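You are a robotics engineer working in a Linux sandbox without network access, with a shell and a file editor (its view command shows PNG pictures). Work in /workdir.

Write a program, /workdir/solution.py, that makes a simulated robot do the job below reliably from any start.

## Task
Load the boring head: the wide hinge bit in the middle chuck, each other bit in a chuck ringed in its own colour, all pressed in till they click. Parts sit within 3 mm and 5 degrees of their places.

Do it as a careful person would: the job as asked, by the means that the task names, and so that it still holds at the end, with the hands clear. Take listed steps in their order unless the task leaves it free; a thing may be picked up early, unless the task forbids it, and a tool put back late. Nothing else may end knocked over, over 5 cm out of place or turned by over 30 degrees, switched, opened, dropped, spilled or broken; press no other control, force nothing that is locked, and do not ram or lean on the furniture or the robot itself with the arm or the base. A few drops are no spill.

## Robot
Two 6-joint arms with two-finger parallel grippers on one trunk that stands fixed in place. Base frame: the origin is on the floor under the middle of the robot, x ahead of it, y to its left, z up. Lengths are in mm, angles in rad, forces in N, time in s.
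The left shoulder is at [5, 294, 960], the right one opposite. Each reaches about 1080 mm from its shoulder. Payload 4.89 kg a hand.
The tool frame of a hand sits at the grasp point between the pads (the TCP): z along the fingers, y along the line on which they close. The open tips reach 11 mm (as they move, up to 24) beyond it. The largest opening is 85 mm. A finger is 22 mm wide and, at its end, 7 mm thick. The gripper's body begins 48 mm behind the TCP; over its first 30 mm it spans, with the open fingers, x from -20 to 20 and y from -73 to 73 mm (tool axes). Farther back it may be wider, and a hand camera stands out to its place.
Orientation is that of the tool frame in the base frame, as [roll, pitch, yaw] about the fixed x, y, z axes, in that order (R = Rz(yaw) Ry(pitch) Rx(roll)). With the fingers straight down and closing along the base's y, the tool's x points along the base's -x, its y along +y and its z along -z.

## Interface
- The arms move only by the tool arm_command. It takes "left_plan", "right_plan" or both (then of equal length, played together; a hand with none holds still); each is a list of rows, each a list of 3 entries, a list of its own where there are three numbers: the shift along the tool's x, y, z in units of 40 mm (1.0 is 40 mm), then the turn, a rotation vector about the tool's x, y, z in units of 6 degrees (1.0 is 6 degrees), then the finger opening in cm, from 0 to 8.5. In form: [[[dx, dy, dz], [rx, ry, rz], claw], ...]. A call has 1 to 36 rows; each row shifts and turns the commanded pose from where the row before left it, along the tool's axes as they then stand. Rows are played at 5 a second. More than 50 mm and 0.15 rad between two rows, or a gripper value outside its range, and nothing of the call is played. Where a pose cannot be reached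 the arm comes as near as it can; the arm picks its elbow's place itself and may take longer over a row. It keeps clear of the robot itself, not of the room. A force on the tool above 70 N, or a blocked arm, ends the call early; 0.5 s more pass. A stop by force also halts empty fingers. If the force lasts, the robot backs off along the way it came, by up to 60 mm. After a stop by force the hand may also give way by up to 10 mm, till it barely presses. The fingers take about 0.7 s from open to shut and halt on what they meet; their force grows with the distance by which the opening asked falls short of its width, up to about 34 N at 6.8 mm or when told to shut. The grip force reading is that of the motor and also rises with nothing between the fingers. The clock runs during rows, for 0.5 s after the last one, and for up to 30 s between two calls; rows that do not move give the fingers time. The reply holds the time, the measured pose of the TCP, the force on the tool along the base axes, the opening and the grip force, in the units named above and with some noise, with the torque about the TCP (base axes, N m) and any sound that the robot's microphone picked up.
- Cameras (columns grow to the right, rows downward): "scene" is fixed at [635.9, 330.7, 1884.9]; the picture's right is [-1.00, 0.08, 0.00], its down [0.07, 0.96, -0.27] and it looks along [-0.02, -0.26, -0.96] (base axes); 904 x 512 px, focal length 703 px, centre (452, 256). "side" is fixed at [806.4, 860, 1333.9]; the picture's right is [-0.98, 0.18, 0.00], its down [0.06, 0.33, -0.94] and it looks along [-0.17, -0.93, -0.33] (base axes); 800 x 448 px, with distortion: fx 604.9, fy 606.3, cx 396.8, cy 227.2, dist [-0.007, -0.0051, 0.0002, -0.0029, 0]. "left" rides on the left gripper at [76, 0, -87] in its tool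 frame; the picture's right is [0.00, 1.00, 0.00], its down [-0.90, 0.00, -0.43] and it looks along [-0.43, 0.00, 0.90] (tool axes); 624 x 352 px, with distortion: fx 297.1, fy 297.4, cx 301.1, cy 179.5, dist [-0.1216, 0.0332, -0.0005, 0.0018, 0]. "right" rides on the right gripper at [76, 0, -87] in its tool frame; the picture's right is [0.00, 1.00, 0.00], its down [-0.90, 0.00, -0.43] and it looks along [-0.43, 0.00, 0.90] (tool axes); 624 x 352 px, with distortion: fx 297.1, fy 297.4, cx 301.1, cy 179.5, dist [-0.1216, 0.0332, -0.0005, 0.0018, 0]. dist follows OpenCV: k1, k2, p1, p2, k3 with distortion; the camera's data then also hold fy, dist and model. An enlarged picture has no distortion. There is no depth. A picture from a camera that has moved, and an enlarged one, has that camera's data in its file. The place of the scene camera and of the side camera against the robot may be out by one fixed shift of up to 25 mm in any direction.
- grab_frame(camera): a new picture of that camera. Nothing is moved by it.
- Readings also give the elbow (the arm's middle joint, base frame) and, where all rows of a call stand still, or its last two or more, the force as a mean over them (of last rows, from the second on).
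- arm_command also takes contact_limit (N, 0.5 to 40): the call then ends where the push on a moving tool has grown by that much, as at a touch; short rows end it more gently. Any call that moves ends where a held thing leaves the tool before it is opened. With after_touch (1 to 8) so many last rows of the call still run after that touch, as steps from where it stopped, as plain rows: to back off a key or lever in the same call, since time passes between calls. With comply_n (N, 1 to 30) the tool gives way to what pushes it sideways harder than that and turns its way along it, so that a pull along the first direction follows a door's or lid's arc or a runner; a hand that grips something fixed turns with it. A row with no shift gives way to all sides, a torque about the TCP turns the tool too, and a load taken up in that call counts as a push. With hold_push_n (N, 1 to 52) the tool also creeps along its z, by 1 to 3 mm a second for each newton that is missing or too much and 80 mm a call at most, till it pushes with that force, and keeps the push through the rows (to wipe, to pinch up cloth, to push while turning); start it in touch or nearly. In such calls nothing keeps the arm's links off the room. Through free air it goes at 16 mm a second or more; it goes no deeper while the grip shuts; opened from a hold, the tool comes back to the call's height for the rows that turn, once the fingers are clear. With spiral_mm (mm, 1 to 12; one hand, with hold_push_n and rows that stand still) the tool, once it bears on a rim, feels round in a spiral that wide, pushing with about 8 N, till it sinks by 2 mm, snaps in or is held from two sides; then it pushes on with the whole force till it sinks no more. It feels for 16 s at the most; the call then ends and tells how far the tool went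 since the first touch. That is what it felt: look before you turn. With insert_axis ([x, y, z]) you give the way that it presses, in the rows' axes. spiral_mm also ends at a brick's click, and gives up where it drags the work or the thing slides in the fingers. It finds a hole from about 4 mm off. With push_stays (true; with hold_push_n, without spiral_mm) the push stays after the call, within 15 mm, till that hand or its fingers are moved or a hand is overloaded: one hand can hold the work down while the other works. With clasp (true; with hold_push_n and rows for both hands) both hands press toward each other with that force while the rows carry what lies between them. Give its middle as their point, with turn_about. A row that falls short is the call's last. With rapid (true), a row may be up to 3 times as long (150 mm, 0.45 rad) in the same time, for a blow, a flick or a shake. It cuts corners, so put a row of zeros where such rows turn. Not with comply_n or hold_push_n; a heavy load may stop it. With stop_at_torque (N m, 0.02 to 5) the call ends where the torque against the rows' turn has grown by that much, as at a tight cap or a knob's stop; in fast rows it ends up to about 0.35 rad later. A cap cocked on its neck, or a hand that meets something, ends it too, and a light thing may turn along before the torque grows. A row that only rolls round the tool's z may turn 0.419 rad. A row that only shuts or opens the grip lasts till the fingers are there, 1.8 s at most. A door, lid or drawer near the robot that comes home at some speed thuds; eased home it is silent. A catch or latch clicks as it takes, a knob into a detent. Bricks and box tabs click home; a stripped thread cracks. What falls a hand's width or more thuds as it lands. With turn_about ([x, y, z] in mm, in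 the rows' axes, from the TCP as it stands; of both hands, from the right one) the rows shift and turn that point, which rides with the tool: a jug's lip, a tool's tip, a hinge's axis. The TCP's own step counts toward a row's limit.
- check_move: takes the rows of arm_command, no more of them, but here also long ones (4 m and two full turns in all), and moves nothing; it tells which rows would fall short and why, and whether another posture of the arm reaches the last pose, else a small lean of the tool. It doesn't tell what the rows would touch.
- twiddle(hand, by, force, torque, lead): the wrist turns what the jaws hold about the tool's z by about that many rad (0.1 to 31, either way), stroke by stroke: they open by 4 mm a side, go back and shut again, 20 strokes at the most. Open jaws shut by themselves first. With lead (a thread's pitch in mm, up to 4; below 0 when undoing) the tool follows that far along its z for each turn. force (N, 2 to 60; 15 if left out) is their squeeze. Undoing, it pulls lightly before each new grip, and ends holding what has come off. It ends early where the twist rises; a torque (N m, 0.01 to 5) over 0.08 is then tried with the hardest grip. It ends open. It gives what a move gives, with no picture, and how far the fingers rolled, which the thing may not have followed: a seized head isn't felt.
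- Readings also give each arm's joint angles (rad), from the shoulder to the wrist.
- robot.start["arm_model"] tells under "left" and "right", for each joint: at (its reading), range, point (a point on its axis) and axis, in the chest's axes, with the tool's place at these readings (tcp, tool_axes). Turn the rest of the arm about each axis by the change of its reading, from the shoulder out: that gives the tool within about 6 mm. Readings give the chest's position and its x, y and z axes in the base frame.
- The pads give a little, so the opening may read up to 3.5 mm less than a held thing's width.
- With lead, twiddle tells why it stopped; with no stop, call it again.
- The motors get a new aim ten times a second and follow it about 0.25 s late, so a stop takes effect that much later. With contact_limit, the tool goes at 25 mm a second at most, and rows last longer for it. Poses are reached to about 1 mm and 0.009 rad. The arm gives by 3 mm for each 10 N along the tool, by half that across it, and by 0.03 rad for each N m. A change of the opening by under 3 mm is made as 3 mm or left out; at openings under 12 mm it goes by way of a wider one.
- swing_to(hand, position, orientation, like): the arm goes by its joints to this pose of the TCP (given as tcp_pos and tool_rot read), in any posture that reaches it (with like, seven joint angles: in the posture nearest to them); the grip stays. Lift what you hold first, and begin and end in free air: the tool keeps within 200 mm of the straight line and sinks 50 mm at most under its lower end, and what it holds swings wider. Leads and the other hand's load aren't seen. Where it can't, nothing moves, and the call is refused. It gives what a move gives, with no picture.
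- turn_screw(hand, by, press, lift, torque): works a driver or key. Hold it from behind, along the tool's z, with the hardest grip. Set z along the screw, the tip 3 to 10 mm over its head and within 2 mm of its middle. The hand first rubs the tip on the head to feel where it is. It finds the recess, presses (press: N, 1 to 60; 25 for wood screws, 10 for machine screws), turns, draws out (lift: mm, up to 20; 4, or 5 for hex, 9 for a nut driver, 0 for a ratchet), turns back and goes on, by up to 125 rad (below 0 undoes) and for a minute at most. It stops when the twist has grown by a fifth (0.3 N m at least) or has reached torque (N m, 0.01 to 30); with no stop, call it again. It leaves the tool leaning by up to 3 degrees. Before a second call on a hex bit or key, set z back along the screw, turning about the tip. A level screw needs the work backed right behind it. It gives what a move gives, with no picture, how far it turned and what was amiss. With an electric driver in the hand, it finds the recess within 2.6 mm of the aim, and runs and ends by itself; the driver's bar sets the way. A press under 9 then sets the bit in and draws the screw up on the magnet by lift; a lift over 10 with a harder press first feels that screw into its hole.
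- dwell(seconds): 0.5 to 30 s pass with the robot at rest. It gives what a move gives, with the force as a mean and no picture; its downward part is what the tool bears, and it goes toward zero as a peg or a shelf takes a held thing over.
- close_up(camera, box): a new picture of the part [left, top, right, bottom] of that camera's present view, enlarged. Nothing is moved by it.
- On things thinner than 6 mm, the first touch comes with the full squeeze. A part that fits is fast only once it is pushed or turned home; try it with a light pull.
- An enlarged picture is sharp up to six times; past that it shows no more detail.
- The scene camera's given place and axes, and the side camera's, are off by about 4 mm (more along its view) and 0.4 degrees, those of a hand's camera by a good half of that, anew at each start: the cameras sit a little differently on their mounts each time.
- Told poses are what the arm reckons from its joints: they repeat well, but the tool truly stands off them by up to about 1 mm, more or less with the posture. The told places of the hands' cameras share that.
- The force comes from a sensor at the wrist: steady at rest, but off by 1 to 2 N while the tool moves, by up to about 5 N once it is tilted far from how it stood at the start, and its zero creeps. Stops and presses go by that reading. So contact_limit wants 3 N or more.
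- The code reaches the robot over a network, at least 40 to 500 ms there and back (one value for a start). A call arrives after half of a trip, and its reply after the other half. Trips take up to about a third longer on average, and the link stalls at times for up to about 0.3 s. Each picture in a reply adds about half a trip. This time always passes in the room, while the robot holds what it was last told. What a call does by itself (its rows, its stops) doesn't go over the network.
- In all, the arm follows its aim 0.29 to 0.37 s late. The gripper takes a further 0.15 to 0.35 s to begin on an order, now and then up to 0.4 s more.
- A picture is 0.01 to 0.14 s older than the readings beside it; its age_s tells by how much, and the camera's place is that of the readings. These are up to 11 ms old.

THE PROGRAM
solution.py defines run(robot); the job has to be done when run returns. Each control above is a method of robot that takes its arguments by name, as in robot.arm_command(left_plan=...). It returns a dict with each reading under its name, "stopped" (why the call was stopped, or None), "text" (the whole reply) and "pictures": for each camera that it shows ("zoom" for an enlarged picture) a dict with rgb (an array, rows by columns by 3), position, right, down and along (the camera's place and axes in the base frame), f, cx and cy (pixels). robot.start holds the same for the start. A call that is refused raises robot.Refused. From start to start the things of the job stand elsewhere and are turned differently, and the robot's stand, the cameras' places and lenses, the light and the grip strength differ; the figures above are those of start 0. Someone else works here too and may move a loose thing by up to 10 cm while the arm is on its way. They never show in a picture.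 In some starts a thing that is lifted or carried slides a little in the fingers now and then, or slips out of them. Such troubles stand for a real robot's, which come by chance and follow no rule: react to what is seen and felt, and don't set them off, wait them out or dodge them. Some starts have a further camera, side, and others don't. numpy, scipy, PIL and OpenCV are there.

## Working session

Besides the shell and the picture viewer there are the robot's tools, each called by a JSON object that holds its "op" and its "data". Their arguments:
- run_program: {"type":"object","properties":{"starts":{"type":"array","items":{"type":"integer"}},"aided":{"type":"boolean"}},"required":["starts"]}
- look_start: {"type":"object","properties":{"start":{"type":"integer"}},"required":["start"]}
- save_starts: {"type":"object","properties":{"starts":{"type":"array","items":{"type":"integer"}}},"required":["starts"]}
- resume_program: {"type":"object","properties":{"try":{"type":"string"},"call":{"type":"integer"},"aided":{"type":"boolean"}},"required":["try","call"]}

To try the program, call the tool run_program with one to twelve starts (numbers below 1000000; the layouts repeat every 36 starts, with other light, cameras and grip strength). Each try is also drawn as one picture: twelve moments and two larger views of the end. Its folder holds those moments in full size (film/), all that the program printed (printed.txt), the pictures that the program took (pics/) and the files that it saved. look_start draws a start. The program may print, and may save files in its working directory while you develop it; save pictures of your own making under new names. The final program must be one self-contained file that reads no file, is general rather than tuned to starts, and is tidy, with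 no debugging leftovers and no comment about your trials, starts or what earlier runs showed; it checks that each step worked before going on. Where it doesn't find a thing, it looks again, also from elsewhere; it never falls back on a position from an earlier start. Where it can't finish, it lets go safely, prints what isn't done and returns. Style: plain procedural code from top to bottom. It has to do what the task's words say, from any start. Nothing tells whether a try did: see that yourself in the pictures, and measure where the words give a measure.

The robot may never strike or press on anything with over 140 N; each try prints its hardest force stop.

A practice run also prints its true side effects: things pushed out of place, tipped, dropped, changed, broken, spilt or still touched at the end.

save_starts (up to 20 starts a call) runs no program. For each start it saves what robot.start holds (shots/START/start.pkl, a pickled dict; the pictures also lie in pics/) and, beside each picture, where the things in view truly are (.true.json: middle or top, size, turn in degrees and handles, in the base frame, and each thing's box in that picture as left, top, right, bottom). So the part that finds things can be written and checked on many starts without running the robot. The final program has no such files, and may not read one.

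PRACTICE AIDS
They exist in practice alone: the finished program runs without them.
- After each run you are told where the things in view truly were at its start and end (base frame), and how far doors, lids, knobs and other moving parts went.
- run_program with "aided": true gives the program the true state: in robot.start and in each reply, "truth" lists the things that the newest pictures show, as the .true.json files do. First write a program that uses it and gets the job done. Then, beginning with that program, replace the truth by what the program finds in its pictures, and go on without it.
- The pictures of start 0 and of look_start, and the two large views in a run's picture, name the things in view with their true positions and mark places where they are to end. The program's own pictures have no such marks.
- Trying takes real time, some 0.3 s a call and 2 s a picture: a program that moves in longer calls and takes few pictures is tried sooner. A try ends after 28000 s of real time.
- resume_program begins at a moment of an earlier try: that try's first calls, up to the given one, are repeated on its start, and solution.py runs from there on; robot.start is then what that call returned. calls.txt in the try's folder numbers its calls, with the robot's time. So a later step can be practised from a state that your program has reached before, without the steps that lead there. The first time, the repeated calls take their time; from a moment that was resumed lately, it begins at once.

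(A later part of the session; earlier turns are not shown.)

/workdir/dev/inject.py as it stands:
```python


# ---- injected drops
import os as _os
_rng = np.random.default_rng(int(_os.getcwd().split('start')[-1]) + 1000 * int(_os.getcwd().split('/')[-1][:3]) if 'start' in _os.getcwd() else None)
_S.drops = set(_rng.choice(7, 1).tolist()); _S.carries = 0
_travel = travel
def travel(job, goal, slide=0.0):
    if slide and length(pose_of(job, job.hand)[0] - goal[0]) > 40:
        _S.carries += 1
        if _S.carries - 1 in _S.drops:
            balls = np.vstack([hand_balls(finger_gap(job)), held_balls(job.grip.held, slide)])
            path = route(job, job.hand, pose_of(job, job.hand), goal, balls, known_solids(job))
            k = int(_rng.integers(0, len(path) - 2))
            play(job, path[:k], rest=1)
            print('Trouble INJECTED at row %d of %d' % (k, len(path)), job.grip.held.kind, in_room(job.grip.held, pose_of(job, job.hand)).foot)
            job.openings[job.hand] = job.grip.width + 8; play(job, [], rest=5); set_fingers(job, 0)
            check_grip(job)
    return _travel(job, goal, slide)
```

View /workdir/dev/m.jpg

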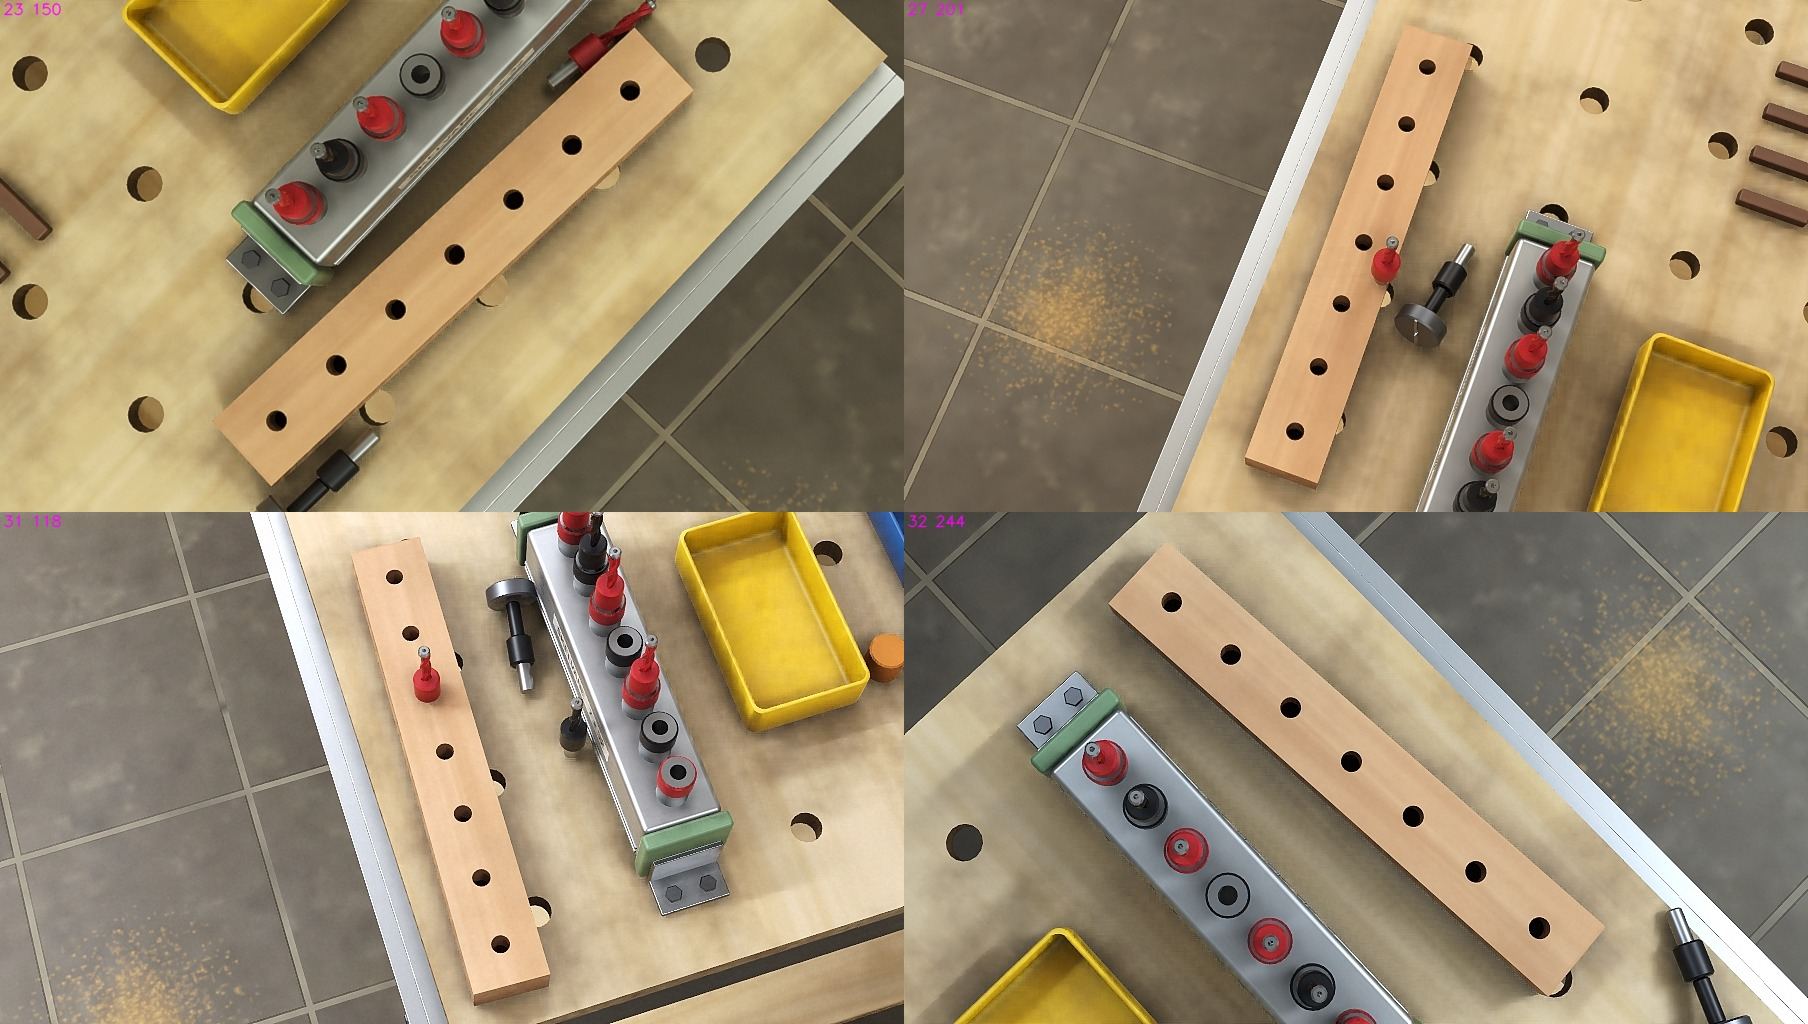

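```bash
cd /workdir && wc -l src/*.py && cat dev/build.sh && cat src/10_head.py src/20_plan.py
```

```text
  199 src/10_head.py
  168 src/20_plan.py
  123 src/30_vision.py
  251 src/35_fit.py
  154 src/50_move.py
  368 src/60_job.py
 1263 total
#!/bin/bash
cd /workdir; cat src/*.py > solution.py; [ "$1" = final ] || cat dev/log.py >> solution.py; [ "$1" = inject ] && cat dev/inject.py >> solution.py; python3 -m py_compile solution.py && wc -l solution.py
"""Load the boring head: the hinge bit in the middle chuck, each dowel bit in a chuck of its colour.

Lengths are in mm, angles in rad unless they pass through np.radians. A pose is (position, rotation
matrix). A bit has a kind, a foot (the end of its shank) and an axis (the way from there to its tip).
The head and the rack are each (middle of the top, heading of the row).
"""
from types import SimpleNamespace

import cv2
import numpy as np
from scipy import ndimage
from scipy.spatial.transform import Rotation

UP = np.array([0.0, 0.0, 1.0])
HANDS = ("left", "right")

# The parts. A bit is a stack of rods (from, to, radius); its profile is (distance from the foot, radius).
BENCH_GUESS = 900.0
CHUCKS, CHUCK_PITCH, CHUCK_HEIGHT = 7, 32.0, 87.0
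SLOTS, SLOT_PITCH, RACK_HEIGHT = 7, 46.0, 30.0
SHANK, BORE = 20.0, 5.0
DOWEL_RODS = [(0, 20, 5), (20, 40, 9), (40, 79, 4)]
HINGE_RODS = [(0, 20, 5), (20, 40, 9), (40, 66, 5), (66, 78, 17.5)]
RODS = {"red": DOWEL_RODS, "black": DOWEL_RODS, "hinge": HINGE_RODS}
STEM = [(0, 0), (0, 4), (1, 5), (20, 5), (20, 8), (21, 9), (38.5, 9), (40, 7.5)]
DOWEL = np.array(STEM + [(40, 3.5), (75, 3.5), (76, 4.2), (78, 4.2), (79, 3), (79, 0)])
HINGE = np.array(STEM + [(40, 5), (66, 5), (66, 16.5), (67, 17.5), (77, 17.5), (78, 16.5), (78, 0)])
SHAPE = {"red": DOWEL, "black": DOWEL, "hinge": HINGE}

# The arms: TCP to wrist centre, the wrist's link, its sideways offset, the stretched arm, the last joint.
WRIST, WRIST_LINK, WRIST_OFFSET, STRETCH, ROLL_LIMIT = 241.9, 100.0, 134.0, 813.0, 3.0

# A bit may slide this far out of the fingers, so it is carried this high over the rack and the chucks.
SLIDE, HOVER = 25.0, 33.0

# A shank feels for its bore by dips this long, at these spots (along the hand's view, across it).
DIP = 10.5
TAPS = np.array(sorted(((1.45 * (along + across % 2 / 2), 1.25 * across) for along in range(-5, 6) for across in range(-3, 4)),
                       key=lambda spot: np.hypot(spot[0], 1.6 * spot[1]))[:35])

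# Edges are sought at these distances across an expected outline; a bit counts as seen if this share of it finds one.
LEAST_SHARE = 0.42
EDGE_STEP = 0.125
EDGE_OFFSETS = np.arange(-112, 113) * EDGE_STEP


# ---------------------------------------------------------------- geometry

def length(v):
    return np.linalg.norm(v, axis=-1)


def unit(v):
    return v / np.maximum(length(v), 1e-9)[..., None]


def level(angle):
    """The level unit vector with this heading."""
    return np.stack([np.cos(angle), np.sin(angle), np.zeros_like(angle, float)], -1)


def heading_of(v):
    return np.arctan2(v[..., 1], v[..., 0])


def turn(vector):
    return Rotation.from_rotvec(vector).as_matrix()


def turn_onto(start, end):
    """The least turn that takes one unit vector onto another."""
    normal = np.cross(start, end)
    return turn(unit(normal) * np.arctan2(length(normal), start @ end))


def row_of(middle, heading, count, pitch):
    return middle + np.outer((np.arange(count) - (count - 1) / 2) * pitch, level(heading))


def tip_reach(opening):
    """How far the finger tips stand beyond the TCP at this opening."""
    return np.sqrt(57.15 ** 2 - (opening / 2 - 5.5) ** 2) - 32.75


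def radius_at(kind, along):
    return np.interp(along, *SHAPE[kind].T, left=0, right=0)


def make_bit(kind, foot, axis):
    return SimpleNamespace(kind=kind, foot=foot, axis=axis)


def stands(bit):
    return bit.axis[2] > 0.7


def ends_of(bit):
    return bit.foot + np.outer((0, 78), bit.axis)


def lying_bit(kind, middle, heading, bench):
    """A bit at rest on the bench, its collar's shoulder over this middle."""
    slope, rise = (np.radians(10.7), 4.7) if kind == "hinge" else (0.0, 9.0)
    axis = level(heading) * np.cos(slope) + UP * np.sin(slope)
    return make_bit(kind, np.r_[(middle - 40 * axis)[:2], bench + rise], axis)


# ---------------------------------------------------------------- solids: (middle, axes, half size, round)

def block(top, heading, *size):
    return top - size[2] / 2 * UP, turn(heading * UP), np.array(size) / 2, False


def rod(foot, axis, start, end, radius):
    return foot + (start + end) / 2 * axis, turn_onto(UP, axis), np.array([radius, radius, (end - start) / 2]), True


def bit_solids(bits):
    return [rod(bit.foot, bit.axis, *part) for bit in bits for part in RODS[bit.kind]]


def fixture_solids(head, rack):
    middle, heading = head
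    solids = [block(middle - (CHUCK_HEIGHT + 1) * UP, heading, 3000, 3000, 300),
              block(middle - 79 * UP, heading, 320, 48, 50), block(middle - 32 * UP, heading, 240, 52, 90)]
    solids += [block(end - 29 * UP, heading, 16, 60, 90) for end in row_of(middle, heading, 2, 250)]
    solids += [rod(chuck, UP, -60, 0, 11.5) for chuck in row_of(*head, CHUCKS, CHUCK_PITCH)]
    return solids + ([block(*rack, 330, 50, 60)] if rack else [])


def clearance(balls, radii, solids, cap=15.0):
    """For each set of balls: the least gap to the solids, up to the cap."""
    middles, radii = balls.reshape(-1, 3), np.broadcast_to(radii, balls.shape[:-1]).ravel()
    gaps, bottoms = np.full(len(middles), cap), middles[:, 2] - radii - cap
    for middle, axes, half, is_round in solids:
        extent = np.abs(axes) @ half
        near = np.flatnonzero(bottoms < middle[2] + extent[2])
        near = near[np.abs(middles[near, 0] - middle[0]) < extent[0] + radii[near] + cap]
        out = np.abs((middles[near] - middle) @ axes)
        if is_round:
            out[:, 0], out[:, 1] = length(out[:, :2]), -1e3
        out -= half
        gaps[near] = np.minimum(gaps[near], length(np.maximum(out, 0)) + np.minimum(out.max(1), 0) - radii[near])
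    return gaps.reshape(balls.shape[:-1]).min(-1)


# ---------------------------------------------------------------- the arms

def posture(job, hand, positions, ways):
    """For a tool that points these ways: its x at zero roll, the wrist's joints, and the reach to spare."""
    side = 1 if hand == "right" else -1
    centres = positions - WRIST * ways
    spans = centres - job.bases[hand]
    normals = level(heading_of(spans) + np.pi / 2 - side * np.arcsin(np.minimum(WRIST_OFFSET / length(spans[:, :2]), 1)))
    backs = unit(np.cross(normals, ways))
    second = centres + WRIST_LINK * backs
    first = second - side * WRIST_OFFSET * normals
    spare = np.minimum(STRETCH - length(first - job.bases[hand]), 400 * (0.93 - np.abs((ways * normals).sum(-1))))
    return backs, np.stack([first, second], 1), spare


def roll_of(backs, axes):
    return np.arctan2((np.cross(backs, axes[..., 0]) * axes[..., 2]).sum(-1), (backs * axes[..., 0]).sum(-1))


def reach_to_spare(job, hand, positions, axes):
    """Roughly how many mm each pose is short of the limits of the arm."""
    backs, _, spare = posture(job, hand, positions, axes[..., 2])
    return np.minimum(spare, 150 * (ROLL_LIMIT - np.abs(roll_of(backs, axes))))


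def within_reach(job, hand, pose):
    """The pose, drawn toward the shoulder if the arm is too short for it."""
    short = max(10 - reach_to_spare(job, hand, pose[0][None], pose[1][None])[0], 0)
    return pose[0] + short * unit((job.bases[hand] - pose[0]) * (1, 1, 0)), pose[1]


def hand_balls(opening):
    """Balls (x, y, z, radius) in the tool frame that outline the fingers, body, camera and wrist."""
    tip, face = tip_reach(opening), opening / 2
    half = [(x, face + out, tip - back, 0) for back in (0, 3, 7, 13, 19, 25, 31, 37)
            for x in np.linspace(-1, 1, 5) * (11 if back else 8.5) for out in (0, 13 if back > 6 else 7.5)]
    half += [(x, face + out, tip - back, 0) for x in (-15, -5, 5, 15) for out, back in ((20, 38), (34, 42), (34, 55))]
    half += [(x, 12 + part * (face - 2), part * (tip + 12) - 52, 2) for x in (-18, 0, 18) for part in (0, 0.5, 1)]
    half += [(0, 18, -68, 22), (0, 38, -68, 22), (0, min(face + 24, 56), -62, 20)]
    body = [(0, 0, z, 48) for z in range(-115, -300, -35)] + [(-42, 0, -103, 27), (79, 0, -100, 30), (55, 0, -118, 20)]
    return np.vstack([half, np.array(half) * (1, -1, 1, 1), body])


def held_balls(held, slide):
    """Balls that enclose a bit given in the tool frame, even if it slides this far out of the fingers."""
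    return np.array([np.r_[held.foot + along * held.axis, radius] for start, end, radius in RODS[held.kind]
                     for along in np.linspace(start + 4 - slide, end - 4, 6)])


def hand_clearance(job, hand, positions, axes, balls, solids):
    joints = posture(job, hand, positions, axes[..., 2])[1]
    placed = positions[:, None] + balls[:, :3] @ axes.transpose(0, 2, 1)
    return clearance(np.concatenate([placed, joints], 1), np.r_[balls[:, 3], 65, 65], solids)


# ---------------------------------------------------------------- planning

def make_grip(kind, station, slant, depth, flipped=False):
    """The bit in the tool frame, with the point at this station that deep between the pads.

    The slant is the angle between the fingers and the way to the foot. Unless the grip is flipped,
    the hand's camera is on the side of the foot.
    """
    width = 2 * next(radius for _, end, radius in RODS[kind] if station < end)
    axis = np.array([np.sin(np.radians(slant)) * (1 if flipped else -1), 0, -np.cos(np.radians(slant))])
    held = make_bit(kind, (tip_reach(width) - depth) * UP - station * axis, axis)
    return SimpleNamespace(held=held, width=width, slant=slant)


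def loading_grips(bit):
    """Grips to load a bit by: the hinge bit's disc, or a flute with the pads just over the collar."""
    if bit.kind == "hinge":
        return [make_grip("hinge", 72, slant, 10) for slant in range(20, 80, 10)]
    depth, slants = (10, range(30, 70, 10)) if stands(bit) else (5, (55, 65, 75))
    return [make_grip(bit.kind, 42 + (depth, 10) @ level(np.radians(slant))[:2], slant, depth) for slant in slants]


def shifting_grips(bit):
    """Grips to move a lying bit by: the collar, and for the hinge bit the disc's rim or its two faces."""
    stations = ((72, 10), (36, 6)) if bit.kind == "hinge" else ((30, 5),)
    grips = [make_grip(bit.kind, station, slant, depth, flipped) for station, depth in stations
             for slant in (55, 70, 85, 100, 115) for flipped in (False, True)]
    if bit.kind == "hinge":
        grips += [SimpleNamespace(held=make_bit("hinge", (aside, 0, tip_reach(12) + 7.5) - 72 * axis, axis), width=12, slant=90)
                  for axis in (level(np.pi / 2), level(-np.pi / 2)) for aside in (0, -5, 5)]
    return grips


def poses_holding(held, bit):
    """The poses of the tool, all round the bit's axis, in which the held bit is at this bit's place."""
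    axes = turn(np.radians(np.arange(0, 360, 5.0))[:, None] * bit.axis) @ turn_onto(held.axis, bit.axis)
    return bit.foot - axes @ held.foot, axes


def merit(job, hand, positions, axes, opening, solids, rise):
    """How good each pose is to come to, to open the fingers in and to rise from; -inf where it will not do."""
    spare = np.min([reach_to_spare(job, hand, positions + away, axes) for away in (0, rise * UP, -45 * axes[..., 2])], 0)
    tilts = np.arccos(np.clip(-axes[:, 2, 2], -1, 1))
    rolls = roll_of(posture(job, hand, positions, axes[..., 2])[0], axes)
    merits = -30 / (np.maximum(spare, 0) + 8) - 0.3 * np.abs(rolls) - 2 * np.abs(axes[:, 2, 1]) - 2.5 * tilts ** 2
    merits[(spare < 0) | (tilts > np.radians(78))] = -np.inf
    gaps, balls = np.full(len(merits), np.inf), hand_balls(opening)
    for back in (0, 12, 30, 60, 95):
        fit = np.flatnonzero((merits > -np.inf) & (gaps > 1.5))
        backed = positions[fit] - back * axes[fit, :, 2]
        gaps[fit] = np.minimum(gaps[fit], hand_clearance(job, hand, backed, axes[fit], balls, solids))
    return np.where(gaps > 1.5, merits - 14 / np.maximum(gaps, 1), -np.inf)


def best_hold(job, hand, grip, bit, solids, rise):
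    """The best way to have the fingers in this grip round a bit at this place."""
    positions, axes = poses_holding(grip.held, bit)
    options = []
    for play in (14, 8):
        merits = merit(job, hand, positions, axes, grip.width + play, solids, rise) - 14 / play
        best = merits.argmax()
        options.append(SimpleNamespace(merit=merits[best], pose=(positions[best], axes[best]), opening=grip.width + play))
    return max(options, key=lambda option: option.merit)


def known_solids(job, but=None):
    bits = [bit for bit in [*job.loose, *job.placed.values()] if bit is not but]
    return fixture_solids(job.head, job.rack) + bit_solids(bits) if job.head else []


def lift_for(bit):
    return SHANK + HOVER if stands(bit) else 25


def seat_of(job, kind, chuck):
    return make_bit(kind, row_of(*job.head, CHUCKS, CHUCK_PITCH)[chuck] - SHANK * UP, UP)


def loading_options(job, bit, chuck):
    """The hands and grips that can seat this bit, each with its merit."""
    seat = seat_of(job, bit.kind, chuck)
    solids = known_solids(job, bit)
    options = [(hand, grip, best_hold(job, hand, grip, seat, solids, SHANK + HOVER).merit - 0.7 * (hand != job.hand))
               for hand in HANDS for grip in loading_grips(bit)]
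    return [option for option in options if option[2] > -np.inf]


def plan_loading(job, bit, options, solids):
    """The best of these hands and grips to take the bit with, or None."""
    plans = []
    for hand, grip, seating in options:
        pick = best_hold(job, hand, grip, bit, solids, lift_for(bit))
        plans.append(SimpleNamespace(merit=pick.merit + seating, hand=hand, grip=grip, pick=pick))
    return max((plan for plan in plans if plan.merit > -np.inf), key=lambda plan: plan.merit, default=None)


def plan_shifting(job, bit, options, targets):
    """How to lay a bit down at one of the targets, at best one that it can be loaded from; or None."""
    solids = known_solids(job, bit)
    picks = [(hand, grip, best_hold(job, hand, grip, bit, solids, 25)) for hand in HANDS for grip in shifting_grips(bit)]
    picks = sorted((pick for pick in picks if pick[2].merit > -np.inf), key=lambda pick: -pick[2].merit)[:12]
    plans = []
    for target in targets:
        loading = plan_loading(job, target, options, solids)
        # Where no target allows loading, one with the disc turned toward the robot is a step on the way.
        worth = loading.merit if loading else -50 - 10 * target.axis @ unit(target.foot * (1, 1, 0))
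        plans.append(SimpleNamespace(merit=worth - length(target.foot - bit.foot) / 150, target=target))
    best = None
    for plan in sorted(plans, key=lambda plan: -plan.merit):
        for hand, grip, pick in picks:
            if best is None or plan.merit + pick.merit - 1.5 > best.merit:
                place = best_hold(job, hand, grip, plan.target, solids, 25)
                total = plan.merit + pick.merit + place.merit
                if total > (best.merit if best else -np.inf):
                    best = SimpleNamespace(merit=total, hand=hand, grip=grip, pick=pick, place=place, target=plan.target)
    return best


def line(start, goal, step):
    """Poses from one to another, at most a row apart."""
    twist = Rotation.from_matrix(goal[1] @ start[1].T).as_rotvec()
    count = int(max(length(goal[0] - start[0]) / step, length(twist) / 0.1)) + 1
    return [(start[0] + part * (goal[0] - start[0]), turn(part * twist) @ start[1])
            for part in np.arange(1, count + 1) / count]


def sweep(job, hand, start, goal):
    """Poses from one to another that lead the wrist straight and keep its last joint within its range."""
    positions, axes = np.array([start[0], goal[0]]), np.array([start[1], goal[1]])
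    rolls = roll_of(posture(job, hand, positions, axes[..., 2])[0], axes)
    part = np.linspace(0, 1, 400)[:, None]
    ways = (1 - part) * axes[0, :, 2] + part * axes[1, :, 2]
    places = (1 - part) * positions[0] + part * positions[1] + WRIST * (unit(ways) - ways) * (1, 1, 0)
    ways, roll = unit(ways), (1 - part) * rolls[0] + part * rolls[1]
    backs = posture(job, hand, places, ways)[0]
    sides = np.cos(roll) * backs + np.sin(roll) * np.cross(ways, backs)
    frames = np.stack([sides, np.cross(ways, sides), ways], -1)
    turns = Rotation.from_matrix(frames[1:] @ frames[:-1].transpose(0, 2, 1)).magnitude()
    rows = np.r_[0, np.cumsum(np.maximum(length(np.diff(places, axis=0)) / 30, turns / 0.11))]
    marks = np.searchsorted(rows, np.linspace(0, rows[-1], int(rows[-1]) + 2)[1:]).clip(0, len(rows) - 1)
    return list(zip(places[marks], frames[marks]))


def route(job, hand, start, goal, balls, solids):
    """The lowest way between two poses that keeps well clear of the solids, or None."""
    best, best_gap = None, -np.inf
    low, high = sorted((start[0][2], goal[0][2]))
    ends = hand_clearance(job, hand, *map(np.array, zip(start, goal)), balls, solids).min()
    for height in np.arange(low, high + 150, 15.0):
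        for backing, pulling in ((0, 0), (0.5, 0), (1, 0), (0, 0.6), (0.3, 1.2)):
            first, last = ((p + max(height - p[2], 0) * (UP + (pulling * unit(job.bases[hand] - p) - backing * axes[:, 2]) * (1, 1, 0)), axes)
                           for p, axes in (start, goal))
            legs = [line(start, first, 25), sweep(job, hand, first, last), line(last, goal, 20)]
            path = [pose for leg in legs for pose in leg + leg[-1:]]
            fine = [pose for pair in zip([start] + path, path) for pose in line(*pair, 7)]
            positions, axes = map(np.array, zip(*fine))
            if reach_to_spare(job, hand, positions, axes).min() < -4:
                continue
            gaps = hand_clearance(job, hand, positions, axes, balls, solids)
            room = np.minimum(length(positions - start[0]), length(positions - goal[0]))
            gap = np.min(gaps - np.minimum(10, min(ends, 6) - 1 + room / 6))
            if gap > best_gap:
                best, best_gap = path, gap
            if best_gap > 0:
                return best
    return best if best_gap > -5 else None
```

```bash
cd /workdir && cat src/30_vision.py src/35_fit.py
```

```text
# ---------------------------------------------------------------- pictures

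def project(pic, points):
    """Pixel places of points; those behind the camera land far outside the picture."""
    d = np.asarray(points, float) - pic["position"]
    depth = np.maximum(d @ pic["along"], 1e-3)
    x, y = np.clip(d @ pic["right"] / depth, -1.6, 1.6), np.clip(d @ pic["down"] / depth, -1.6, 1.6)
    if "dist" in pic:
        k1, k2, p1, p2, k3 = pic["dist"]
        r2 = x * x + y * y
        k = 1 + r2 * (k1 + r2 * (k2 + r2 * k3))
        x, y = (x * k + 2 * p1 * x * y + p2 * (r2 + 2 * x * x),
                y * k + 2 * p2 * x * y + p1 * (r2 + 2 * y * y))
    return np.stack([x * pic["f"] + pic["cx"] - 0.5, y * pic.get("fy", pic["f"]) + pic["cy"] - 0.5], -1)


def in_picture(pic, pixels, border=1):
    return ((pixels >= border) & (pixels < np.array(pic["rgb"].shape[1::-1]) - 1 - border)).all(-1)


def sample(image, pixels):
    pixels = np.asarray(pixels, np.float32)
    return cv2.remap(image, pixels[..., 0], pixels[..., 1], cv2.INTER_LINEAR, borderMode=cv2.BORDER_REPLICATE)


def pixels_per_mm(pic, point):
    return pic["f"] / np.linalg.norm(point - pic["position"])


def grid(middle, half, z):
    """The points of a level square at 1 mm steps; the first index runs along x."""
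    steps = np.arange(-half, half + 1.0)
    return np.stack(np.broadcast_arrays(middle[0] + steps[:, None], middle[1] + steps[None, :], z), -1)


def top_view(pic, points):
    """The picture's colours at the points of a grid, and which of these it shows."""
    middle = points[len(points) // 2, len(points) // 2]
    image = cv2.GaussianBlur(pic["rgb"].astype(np.float32), (0, 0), max(0.3, 0.4 * pixels_per_mm(pic, middle)))
    pixels = project(pic, points)
    return sample(image, pixels), in_picture(pic, pixels)


def disc(radius):
    steps = np.arange(-int(radius), int(radius) + 1)
    return (np.hypot(steps[:, None], steps[None, :]) <= radius).astype(np.uint8)


def disc_mean(image, radius):
    return cv2.filter2D(image.astype(np.float32), -1, disc(radius) / disc(radius).sum())


def shifted(image, offset):
    """The image read at this offset from each of its places."""
    matrix = np.float32([[1, 0, -offset[1]], [0, 1, -offset[0]]])
    return cv2.warpAffine(image, matrix, image.shape[::-1], flags=cv2.INTER_NEAREST)


def ring_values(image, radius):
    return np.array([shifted(image, radius * level(a)) for a in np.radians(np.arange(0, 360, 30))])


def ramp(values, zero, one):
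    return np.clip((values - zero) / (one - zero), 0, 1)


def redness(rgb):
    return (rgb[..., 0] - rgb[..., 1:].max(-1)) / (rgb[..., 0] + 25)


def wood_level(rgb, shown):
    """The brightness of the bench's wood in the green channel."""
    wood = shown & (rgb[..., 0] > 1.12 * rgb[..., 2]) & (redness(rgb) < 0.25)
    return float(np.percentile(rgb[..., 1][wood], 70)) if wood.sum() > 200 else 200.0


def dimness(rgb, wood):
    """1 on red or black paint and in holes, 0 on wood."""
    return ramp(rgb[..., 1] / wood, 0.58, 0.33).astype(np.float32)


def best_row(response, points, count, pitch):
    """Score, middle and heading of the row of evenly spaced peaks in a response over a grid."""
    response = cv2.GaussianBlur(cv2.dilate(response.astype(np.float32), disc(2)), (0, 0), 1.2)
    best = (-np.inf, None, None)
    for heading in np.radians(np.arange(-90, 90, 1.0)):
        total = sum(shifted(response, p) for p in row_of(np.zeros(3), heading, count, pitch)) / count
        place = np.unravel_index(total.argmax(), total.shape)
        if total[place] > best[0]:
            best = (float(total[place]), points[place], heading)
    return best


def search_head(pic, middle, half, bench):
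    """The row of dark bores in their bright chuck faces."""
    points = grid(middle, half, bench + CHUCK_HEIGHT)
    rgb, shown = top_view(pic, points)
    light = np.log(rgb.max(-1) + 12)
    response = np.sort(ring_values(disc_mean(light, 1), 7.5), 0)[1] - disc_mean(light, 3)
    return best_row(np.clip(response, 0, 0.7) / 0.7 * shown, points, CHUCKS, CHUCK_PITCH)


def slot_responses(pic, middle, half, bench):
    """Over a grid on the rack's top: how like a standing bit and how like an empty hole, and how red."""
    top = bench + RACK_HEIGHT
    points = grid(middle, half, top)
    rgb, shown = top_view(pic, points)
    wood = wood_level(rgb, shown)
    collar = [top_view(pic, points + rise * UP)[0] for rise in (2, 10, 18)]
    bit = np.mean([ring_values(dimness(layer, wood), 6.7).mean(0) for layer in collar], 0)
    bit = bit - 1.2 * np.maximum(ring_values(dimness(rgb, wood), 14).mean(0) - 0.15, 0)
    red = disc_mean(np.mean([redness(layer) for layer in collar], 0), 7)
    light = np.log(rgb[..., 1] + 12)
    hole = (np.sort(ring_values(light, 8.5), 0)[2] - disc_mean(light, 3)) / 0.7
    return points, np.clip(bit, 0, 1) * shown, np.clip(hole, 0, 1) * shown, red


def search_rack(pic, middle, half, bench):
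    """The rack's row of slots, each with a standing bit or an empty hole."""
    points, bit, hole, _ = slot_responses(pic, middle, half, bench)
    return best_row(np.maximum(bit, hole), points, SLOTS, SLOT_PITCH)


def hidden_from(eye, points, solids):
    """Which points of a grid these solids hide from this eye."""
    hidden, z = np.zeros(points.shape[:2], np.uint8), points[0, 0, 2]
    for middle, axes, half, is_round in solids:
        rim = level(np.radians(np.arange(0, 360, 45.0))) if is_round else np.sign(level(np.radians([45, 135, 225, 315])))
        corners = middle + (np.vstack([rim + UP, rim - UP]) * half) @ axes.T
        if z < corners[:, 2].max() < eye[2] - 10:
            shadow = eye + (corners - eye) * ((eye[2] - z) / (eye[2] - np.maximum(corners[:, 2:], z)))
            cv2.fillConvexPoly(hidden, cv2.convexHull(np.round(shadow - points[0, 0])[:, 1::-1].astype(np.int32)), 1)
    return hidden > 0


def search_lying(pic, kind, points, solids, count):
    """The likeliest places of a bit lying on the bench under this grid, as (score, bit)."""
    bench = points[0, 0, 2]
    model = lying_bit(kind, np.zeros(3), 0.0, bench)
    # Each part: stations along the bit, what it is made of, offsets across it, and its weight.
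    parts = [((5, 14), "shank", (0,), 0.75), ((25, 30, 35), "paint", (-4, 4), 1.0), ((46, 53, 60), "paint", (0,), 1.5),
             ((72,), "disc", (-12, -6, 0, 6, 12), 1.0) if kind == "hinge" else ((67, 72), "paint", (0,), 1.0)]
    probes = []
    for stations, stuff, offsets, weight in parts:
        layer = points + (model.foot[2] + np.mean(stations) * model.axis[2] - bench) * UP
        rgb, shown = top_view(pic, layer)
        shown &= ~hidden_from(pic["position"], layer, solids)
        wood = wood_level(rgb, shown)
        dim, dark = dimness(rgb, wood), dimness(rgb, 0.7 * wood)
        warmth = (rgb[..., 0] - rgb[..., 2]) / (rgb.max(-1) + 25)
        plain, grey = ramp(warmth, -0.35, -0.2), ramp(warmth, 0.22, 0.1)
        red = ramp(redness(rgb), 0.25, 0.45)
        likeness = {"paint": red if kind == "red" else dark * (1 - red), "shank": grey * (1 - dark),
                    "disc": np.maximum(dim, grey)}[stuff]
        inside = disc_mean(np.where(shown, likeness * plain, 0.5), 2)
        outside = disc_mean(np.where(shown, plain * (1 - np.maximum(dark, grey * (0.3 + 0.7 * dim))), 0.7), 2)
        for along in stations:
            probes += [(inside, along, across, weight) for across in offsets]
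            probes += [(outside, along, side * (radius_at(kind, along) + 5), 0.75) for side in (-1, 1)]
        if stuff != "paint":
            probes.append((outside, -6 if stuff == "shank" else 91, 0, 1.0))
    total = sum(probe[3] for probe in probes)
    found = []
    for heading in np.radians(np.arange(0, 360, 6.0)):
        ahead, left = level(heading), level(heading + np.pi / 2)
        score = sum(weight / total * shifted(image, (along - 40) * ahead + across * left)
                    for image, along, across, weight in probes)
        place = np.unravel_index(score.argmax(), score.shape)
        found.append((float(score[place]), lying_bit(kind, points[place], heading, bench)))
    best = []
    for score, bit in sorted(found, key=lambda entry: -entry[0]):
        if all(length(bit.foot - other.foot) > 25 for _, other in best):
            best.append((score, bit))
    return best[:count]


def free_places(pic, bit, head, solids):
    """Places for a bit to lie on bare bench, a few for each heading."""
    bench, half = head[0][2] - CHUCK_HEIGHT, 300
    points = grid((head[0] + bit.foot) / 2, half, bench)
    rgb, shown = top_view(pic, points)
    wood, warmth = wood_level(rgb, shown), (rgb[..., 0] - rgb[..., 2]) / (rgb.max(-1) + 25)
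    usual = np.median(warmth[shown & (np.abs(rgb[..., 1] / wood - 1) < 0.15)])
    bare = shown & (rgb[..., 1] > 0.55 * wood) & (np.abs(warmth - usual) < 0.04 + 0.45 * usual) & (redness(rgb) < 0.2)
    bare &= ~hidden_from(pic["position"], points, solids)
    patches, _ = ndimage.label(ndimage.binary_opening(bare, disc(5)))
    room = ndimage.distance_transform_edt(patches == np.bincount(patches[patches > 0], minlength=1).argmax())
    room = np.float32(room * (patches > 0))
    far = np.float32(length(points - bit.foot) / 25 + np.maximum(length(points[..., :2]) - 820, 0) / 12)
    places = []
    for heading in np.radians(np.arange(0, 360, 20.0)):
        ahead, left = level(heading), level(heading + np.pi / 2)
        least = np.min([shifted(room, along * ahead + across * left) for along, across in
                        ((-40, 0), (-25, 0), (-10, -10), (-10, 10), (10, 0), (32, 0), (32, -20), (32, 20))], 0)
        score = np.where(least > 9, np.minimum(least, 20) - far, -np.inf)
        for _ in range(2):
            place = np.unravel_index(score.argmax(), score.shape)
            if score[place] > -np.inf:
                places.append(lying_bit(bit.kind, points[place], heading, bench))
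            score[length(points - points[place]) < 60] = -np.inf
    return places


# ---------------------------------------------------------------- fitting outlines to edges

def bit_outline(kind, foot, axis, eye):
    """Points and tangents of the outline that a bit shows to this eye."""
    profile = SHAPE[kind]
    sight = eye - foot
    toward = unit(sight - (sight @ axis) * axis)
    aside = np.cross(axis, toward)
    points, tangents = [], []
    for (start, radius), (end, _) in zip(profile, profile[1:]):
        if end - start > 1.9:
            lean = np.arccos(min(radius / max(sight @ toward, 1e-6), 1.0))
            for side in (-1, 1):
                along = np.arange(start + 1, end - 0.5, 1.0 if radius > 4 else 2.5)[:, None]
                points.append(foot + along * axis + radius * (np.cos(lean) * toward + side * np.sin(lean) * aside))
                tangents.append(np.broadcast_to(side * axis, points[-1].shape))
    steps = np.diff(profile, axis=0)
    for (along, radius), before, after in zip(profile[1:], steps, steps[1:]):
        angles = np.linspace(0, 2 * np.pi, int(6 * radius), endpoint=False)[:, None]
        out = np.cos(angles) * toward + np.sin(angles) * aside
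        rim = foot + along * axis + radius * out
        faces = [((eye - rim) * (step[0] * out - step[1] * axis)).sum(-1) > 0 for step in (before, after)]
        points.append(rim[faces[0] != faces[1]])
        tangents.append((np.cross(axis, out) * np.where(faces[0], -1, 1)[:, None])[faces[0] != faces[1]])
    points, tangents = np.concatenate(points), np.concatenate(tangents)
    rays = points[:, None] + unit(eye - points)[:, None] * np.arange(1.0, 70.0, 1.5)[:, None] - foot
    along = rays @ axis
    free = (np.linalg.norm(rays - along[..., None] * axis, axis=-1) > radius_at(kind, along) - 0.2).all(1)
    return points[free], tangents[free]


def circles(middles, radius):
    """Points and tangents of level circles."""
    angles = np.radians(np.arange(0, 360, 15.0))
    return ((middles[:, None] + radius * level(angles)).reshape(-1, 3),
            np.tile(level(angles + np.pi / 2), (len(middles), 1)))


def edge_profiles(pic, points, tangents, motions):
    """For each outline point in view: the edges across it, and how far each motion moves it across."""
    pixels = project(pic, points)
    keep = in_picture(pic, pixels, 3)
    points, tangents, pixels, motions = points[keep], tangents[keep], pixels[keep], motions[:, keep]
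    if not keep.any():
        return np.zeros((0, len(EDGE_OFFSETS))), np.zeros((0, len(motions)))
    scale = pixels_per_mm(pic, points.mean(0))
    ahead = unit(project(pic, points + 0.1 * tangents) - pixels)
    across = ahead[:, ::-1] * (1, -1)
    moves = ((project(pic, points + 0.01 * motions) - pixels) * across).sum(-1).T * 100 / scale
    image = cv2.GaussianBlur(pic["rgb"].astype(np.float32), (0, 0), max(0.6, 0.15 * scale))
    line = pixels[:, None] + across[:, None] * (EDGE_OFFSETS * scale)[:, None]
    colours = sum(sample(image, line + ahead[:, None] * step * scale) for step in (-1.0, -0.5, 0.0, 0.5, 1.0)) / 5
    slopes = ndimage.gaussian_filter1d(colours, 0.2 / EDGE_STEP, axis=1, order=1) / EDGE_STEP
    peaks = length(slopes) == ndimage.maximum_filter1d(length(slopes), 5, axis=1)
    slope = length(slopes / np.sqrt(colours + 4)) * max(0.5, 1.75 / scale)
    return peaks * slope ** 2 / (slope ** 2 + 1.5 ** 2), moves


def fit_outline(pic, outline, origin, axes, twists, shrinking=0.5):
    """Move a pose so that its outline lies on the edges in a picture.

    outline(origin, axes) gives points and tangents. Each twist (shift, turn about the origin) is a
    way in which the pose may be off, and how far; blur may also shrink the outline all round.
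    Returns the pose and the share of the outline that found an edge.
    """
    rng = np.random.default_rng(0)
    twists = np.array(twists, float).reshape(-1, 6)
    count = len(twists) + 1
    done, share = np.zeros(count), 0.0
    for spread, widths in ((0.55, (1.6, 1.2, 0.9, 0.6)), (0.15, (0.7, 0.5, 0.35)), (0.05, (0.35, 0.25, 0.25, 0.25))):
        points, tangents = outline(origin, axes)
        motions = twists[:, None, :3] + np.cross(twists[:, None, 3:], points - origin)
        edges, moves = edge_profiles(pic, points, tangents, motions)
        if len(edges) < 40:
            return origin, axes, 0.0
        moves = np.c_[moves, np.full(len(moves), shrinking)]
        best, cover = np.zeros(count), np.eye(count) * spread ** 2
        for width in widths:
            taps = np.arange(-int(3 * width / EDGE_STEP), int(3 * width / EDGE_STEP) + 1)
            near = np.max([np.roll(edges, tap, 1) * np.exp(-0.5 * (tap * EDGE_STEP / width) ** 2) for tap in taps], 0)
            tries = np.vstack([best, rng.multivariate_normal(best, cover, 4000 if spread > 0.5 else 1000)])
            cells = np.clip(np.round((tries @ moves.T + done[-1] * shrinking) / EDGE_STEP).astype(int) + len(EDGE_OFFSETS) // 2,
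                            0, len(EDGE_OFFSETS) - 1)
            shares = near[np.arange(len(near)), cells].mean(1)
            order = np.argsort(0.03 * ((tries + done) ** 2).sum(1) - shares)
            best, share = tries[order[0]], shares[order[0]]
            cover = 2 * np.cov(tries[order[:40]].T) + np.eye(count) * 1e-5
        done += best
        origin, axes = origin + best[:-1] @ twists[:, :3], turn(best[:-1] @ twists[:, 3:]) @ axes
    return origin, axes, float(share)


def shift(vector):
    return np.r_[vector, 0, 0, 0]


def swing(axis, degrees):
    return np.r_[0, 0, 0, np.radians(degrees) * axis]


def in_sight(points, eye, solids, margin=-0.5):
    rays = points[:, None] + unit(eye - points)[:, None] * np.arange(1.0, 130.0, 4.0)[:, None]
    return clearance(rays, 0, solids, 2.0) > margin


def fit_bit(pic, bit, twists, solids, pivot=40.0):
    """Fit a bit, turning it about a point this far along it. Returns the bit and the fit's share."""
    def outline(origin, way):
        points, tangents = bit_outline(bit.kind, origin - pivot * way, way, pic["position"])
        seen = in_sight(points, pic["position"], solids)
        return points[seen], tangents[seen]
    origin, axis, share = fit_outline(pic, outline, bit.foot + pivot * bit.axis, bit.axis, twists)
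    return make_bit(bit.kind, origin - pivot * axis, axis), share


def fit_lying(pic, bit, solids):
    twists = [shift(5 * level(0.0)), shift(5 * level(np.pi / 2)), shift(2.5 * UP),
              swing(UP, 6.5), swing(unit(np.cross(UP, bit.axis)), 4)]
    return fit_bit(pic, bit, twists, solids)


def fit_head(pic, head, reach):
    """Fit the row of bores. Returns the head and the fit's share."""
    def outline(middle, way):
        return circles(row_of(middle, heading_of(way), CHUCKS, CHUCK_PITCH), BORE)
    twists = [shift(reach * way) for way in np.eye(3)] + [swing(UP, reach / 3)]
    middle, way, share = fit_outline(pic, outline, head[0], level(head[1]), twists)
    return (middle, heading_of(way)), share


def fit_rack(pic, rack, filled):
    """Fit the row of slots, each with a standing bit or an empty hole. Returns the rack and the fit's share."""
    def outline(middle, way):
        parts = [bit_outline("red", slot - SHANK * UP, UP, pic["position"]) if full else circles(slot[None], BORE)
                 for slot, full in zip(row_of(middle, heading_of(way), SLOTS, SLOT_PITCH), filled)]
        points, tangents = (np.concatenate(part) for part in zip(*parts))
        return points[points[:, 2] > middle[2] - 0.1], tangents[points[:, 2] > middle[2] - 0.1]
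    twists = [shift(4 * level(0.0)), shift(4 * level(np.pi / 2)), swing(UP, 2)]
    middle, way, share = fit_outline(pic, outline, rack[0], level(rack[1]), twists)
    return (middle, heading_of(way)), share


def fit_fingers(pic, pose, opening):
    """Fit the edges of the two pads. Returns where the picture puts the TCP, and the fit's share."""
    tip, points, tangents = tip_reach(opening), [], []
    for y in (-opening / 2, opening / 2):
        points += [(x, y, tip) for x in np.arange(-7, 7.5)] + [(-11, y, tip - back) for back in np.arange(5, 20)]
        points += [(8.4, y + np.sign(y) * out, tip) for out in np.arange(2, 7, 0.5)]
        tangents += [(1, 0, 0)] * 15 + [(0, 0, 1)] * 15 + [(0, 1, 0)] * 10

    def outline(origin, axes):
        return origin + np.array(points) @ axes.T, np.array(tangents) @ axes.T
    position, _, share = fit_outline(pic, outline, *pose, [shift(5 * way) for way in np.eye(3)], shrinking=0)
    return position, share


def paint_at(pic, points):
    return "red" if np.sum(redness(sample(np.float32(pic["rgb"]), project(pic, points[None]))) > 0.25) > 0.3 * len(points) else "black"


def ring_paint(pic, chuck):
    """The colour of a chuck's ring, on the side that faces the camera."""
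    facing = heading_of(pic["position"] - chuck) + np.radians(np.arange(-80, 81, 10.0))
    return paint_at(pic, np.vstack([chuck + 11.5 * level(facing) - depth * UP for depth in (3, 5, 7)]))


def bit_paint(pic, bit, solids):
    """The colour of a dowel bit, where nothing hides it."""
    points = bit.foot + np.outer(np.arange(24.0, 72.0), bit.axis)
    return paint_at(pic, np.vstack([points[-1], points[in_sight(points, pic["position"], solids, 1.5)]]))
```

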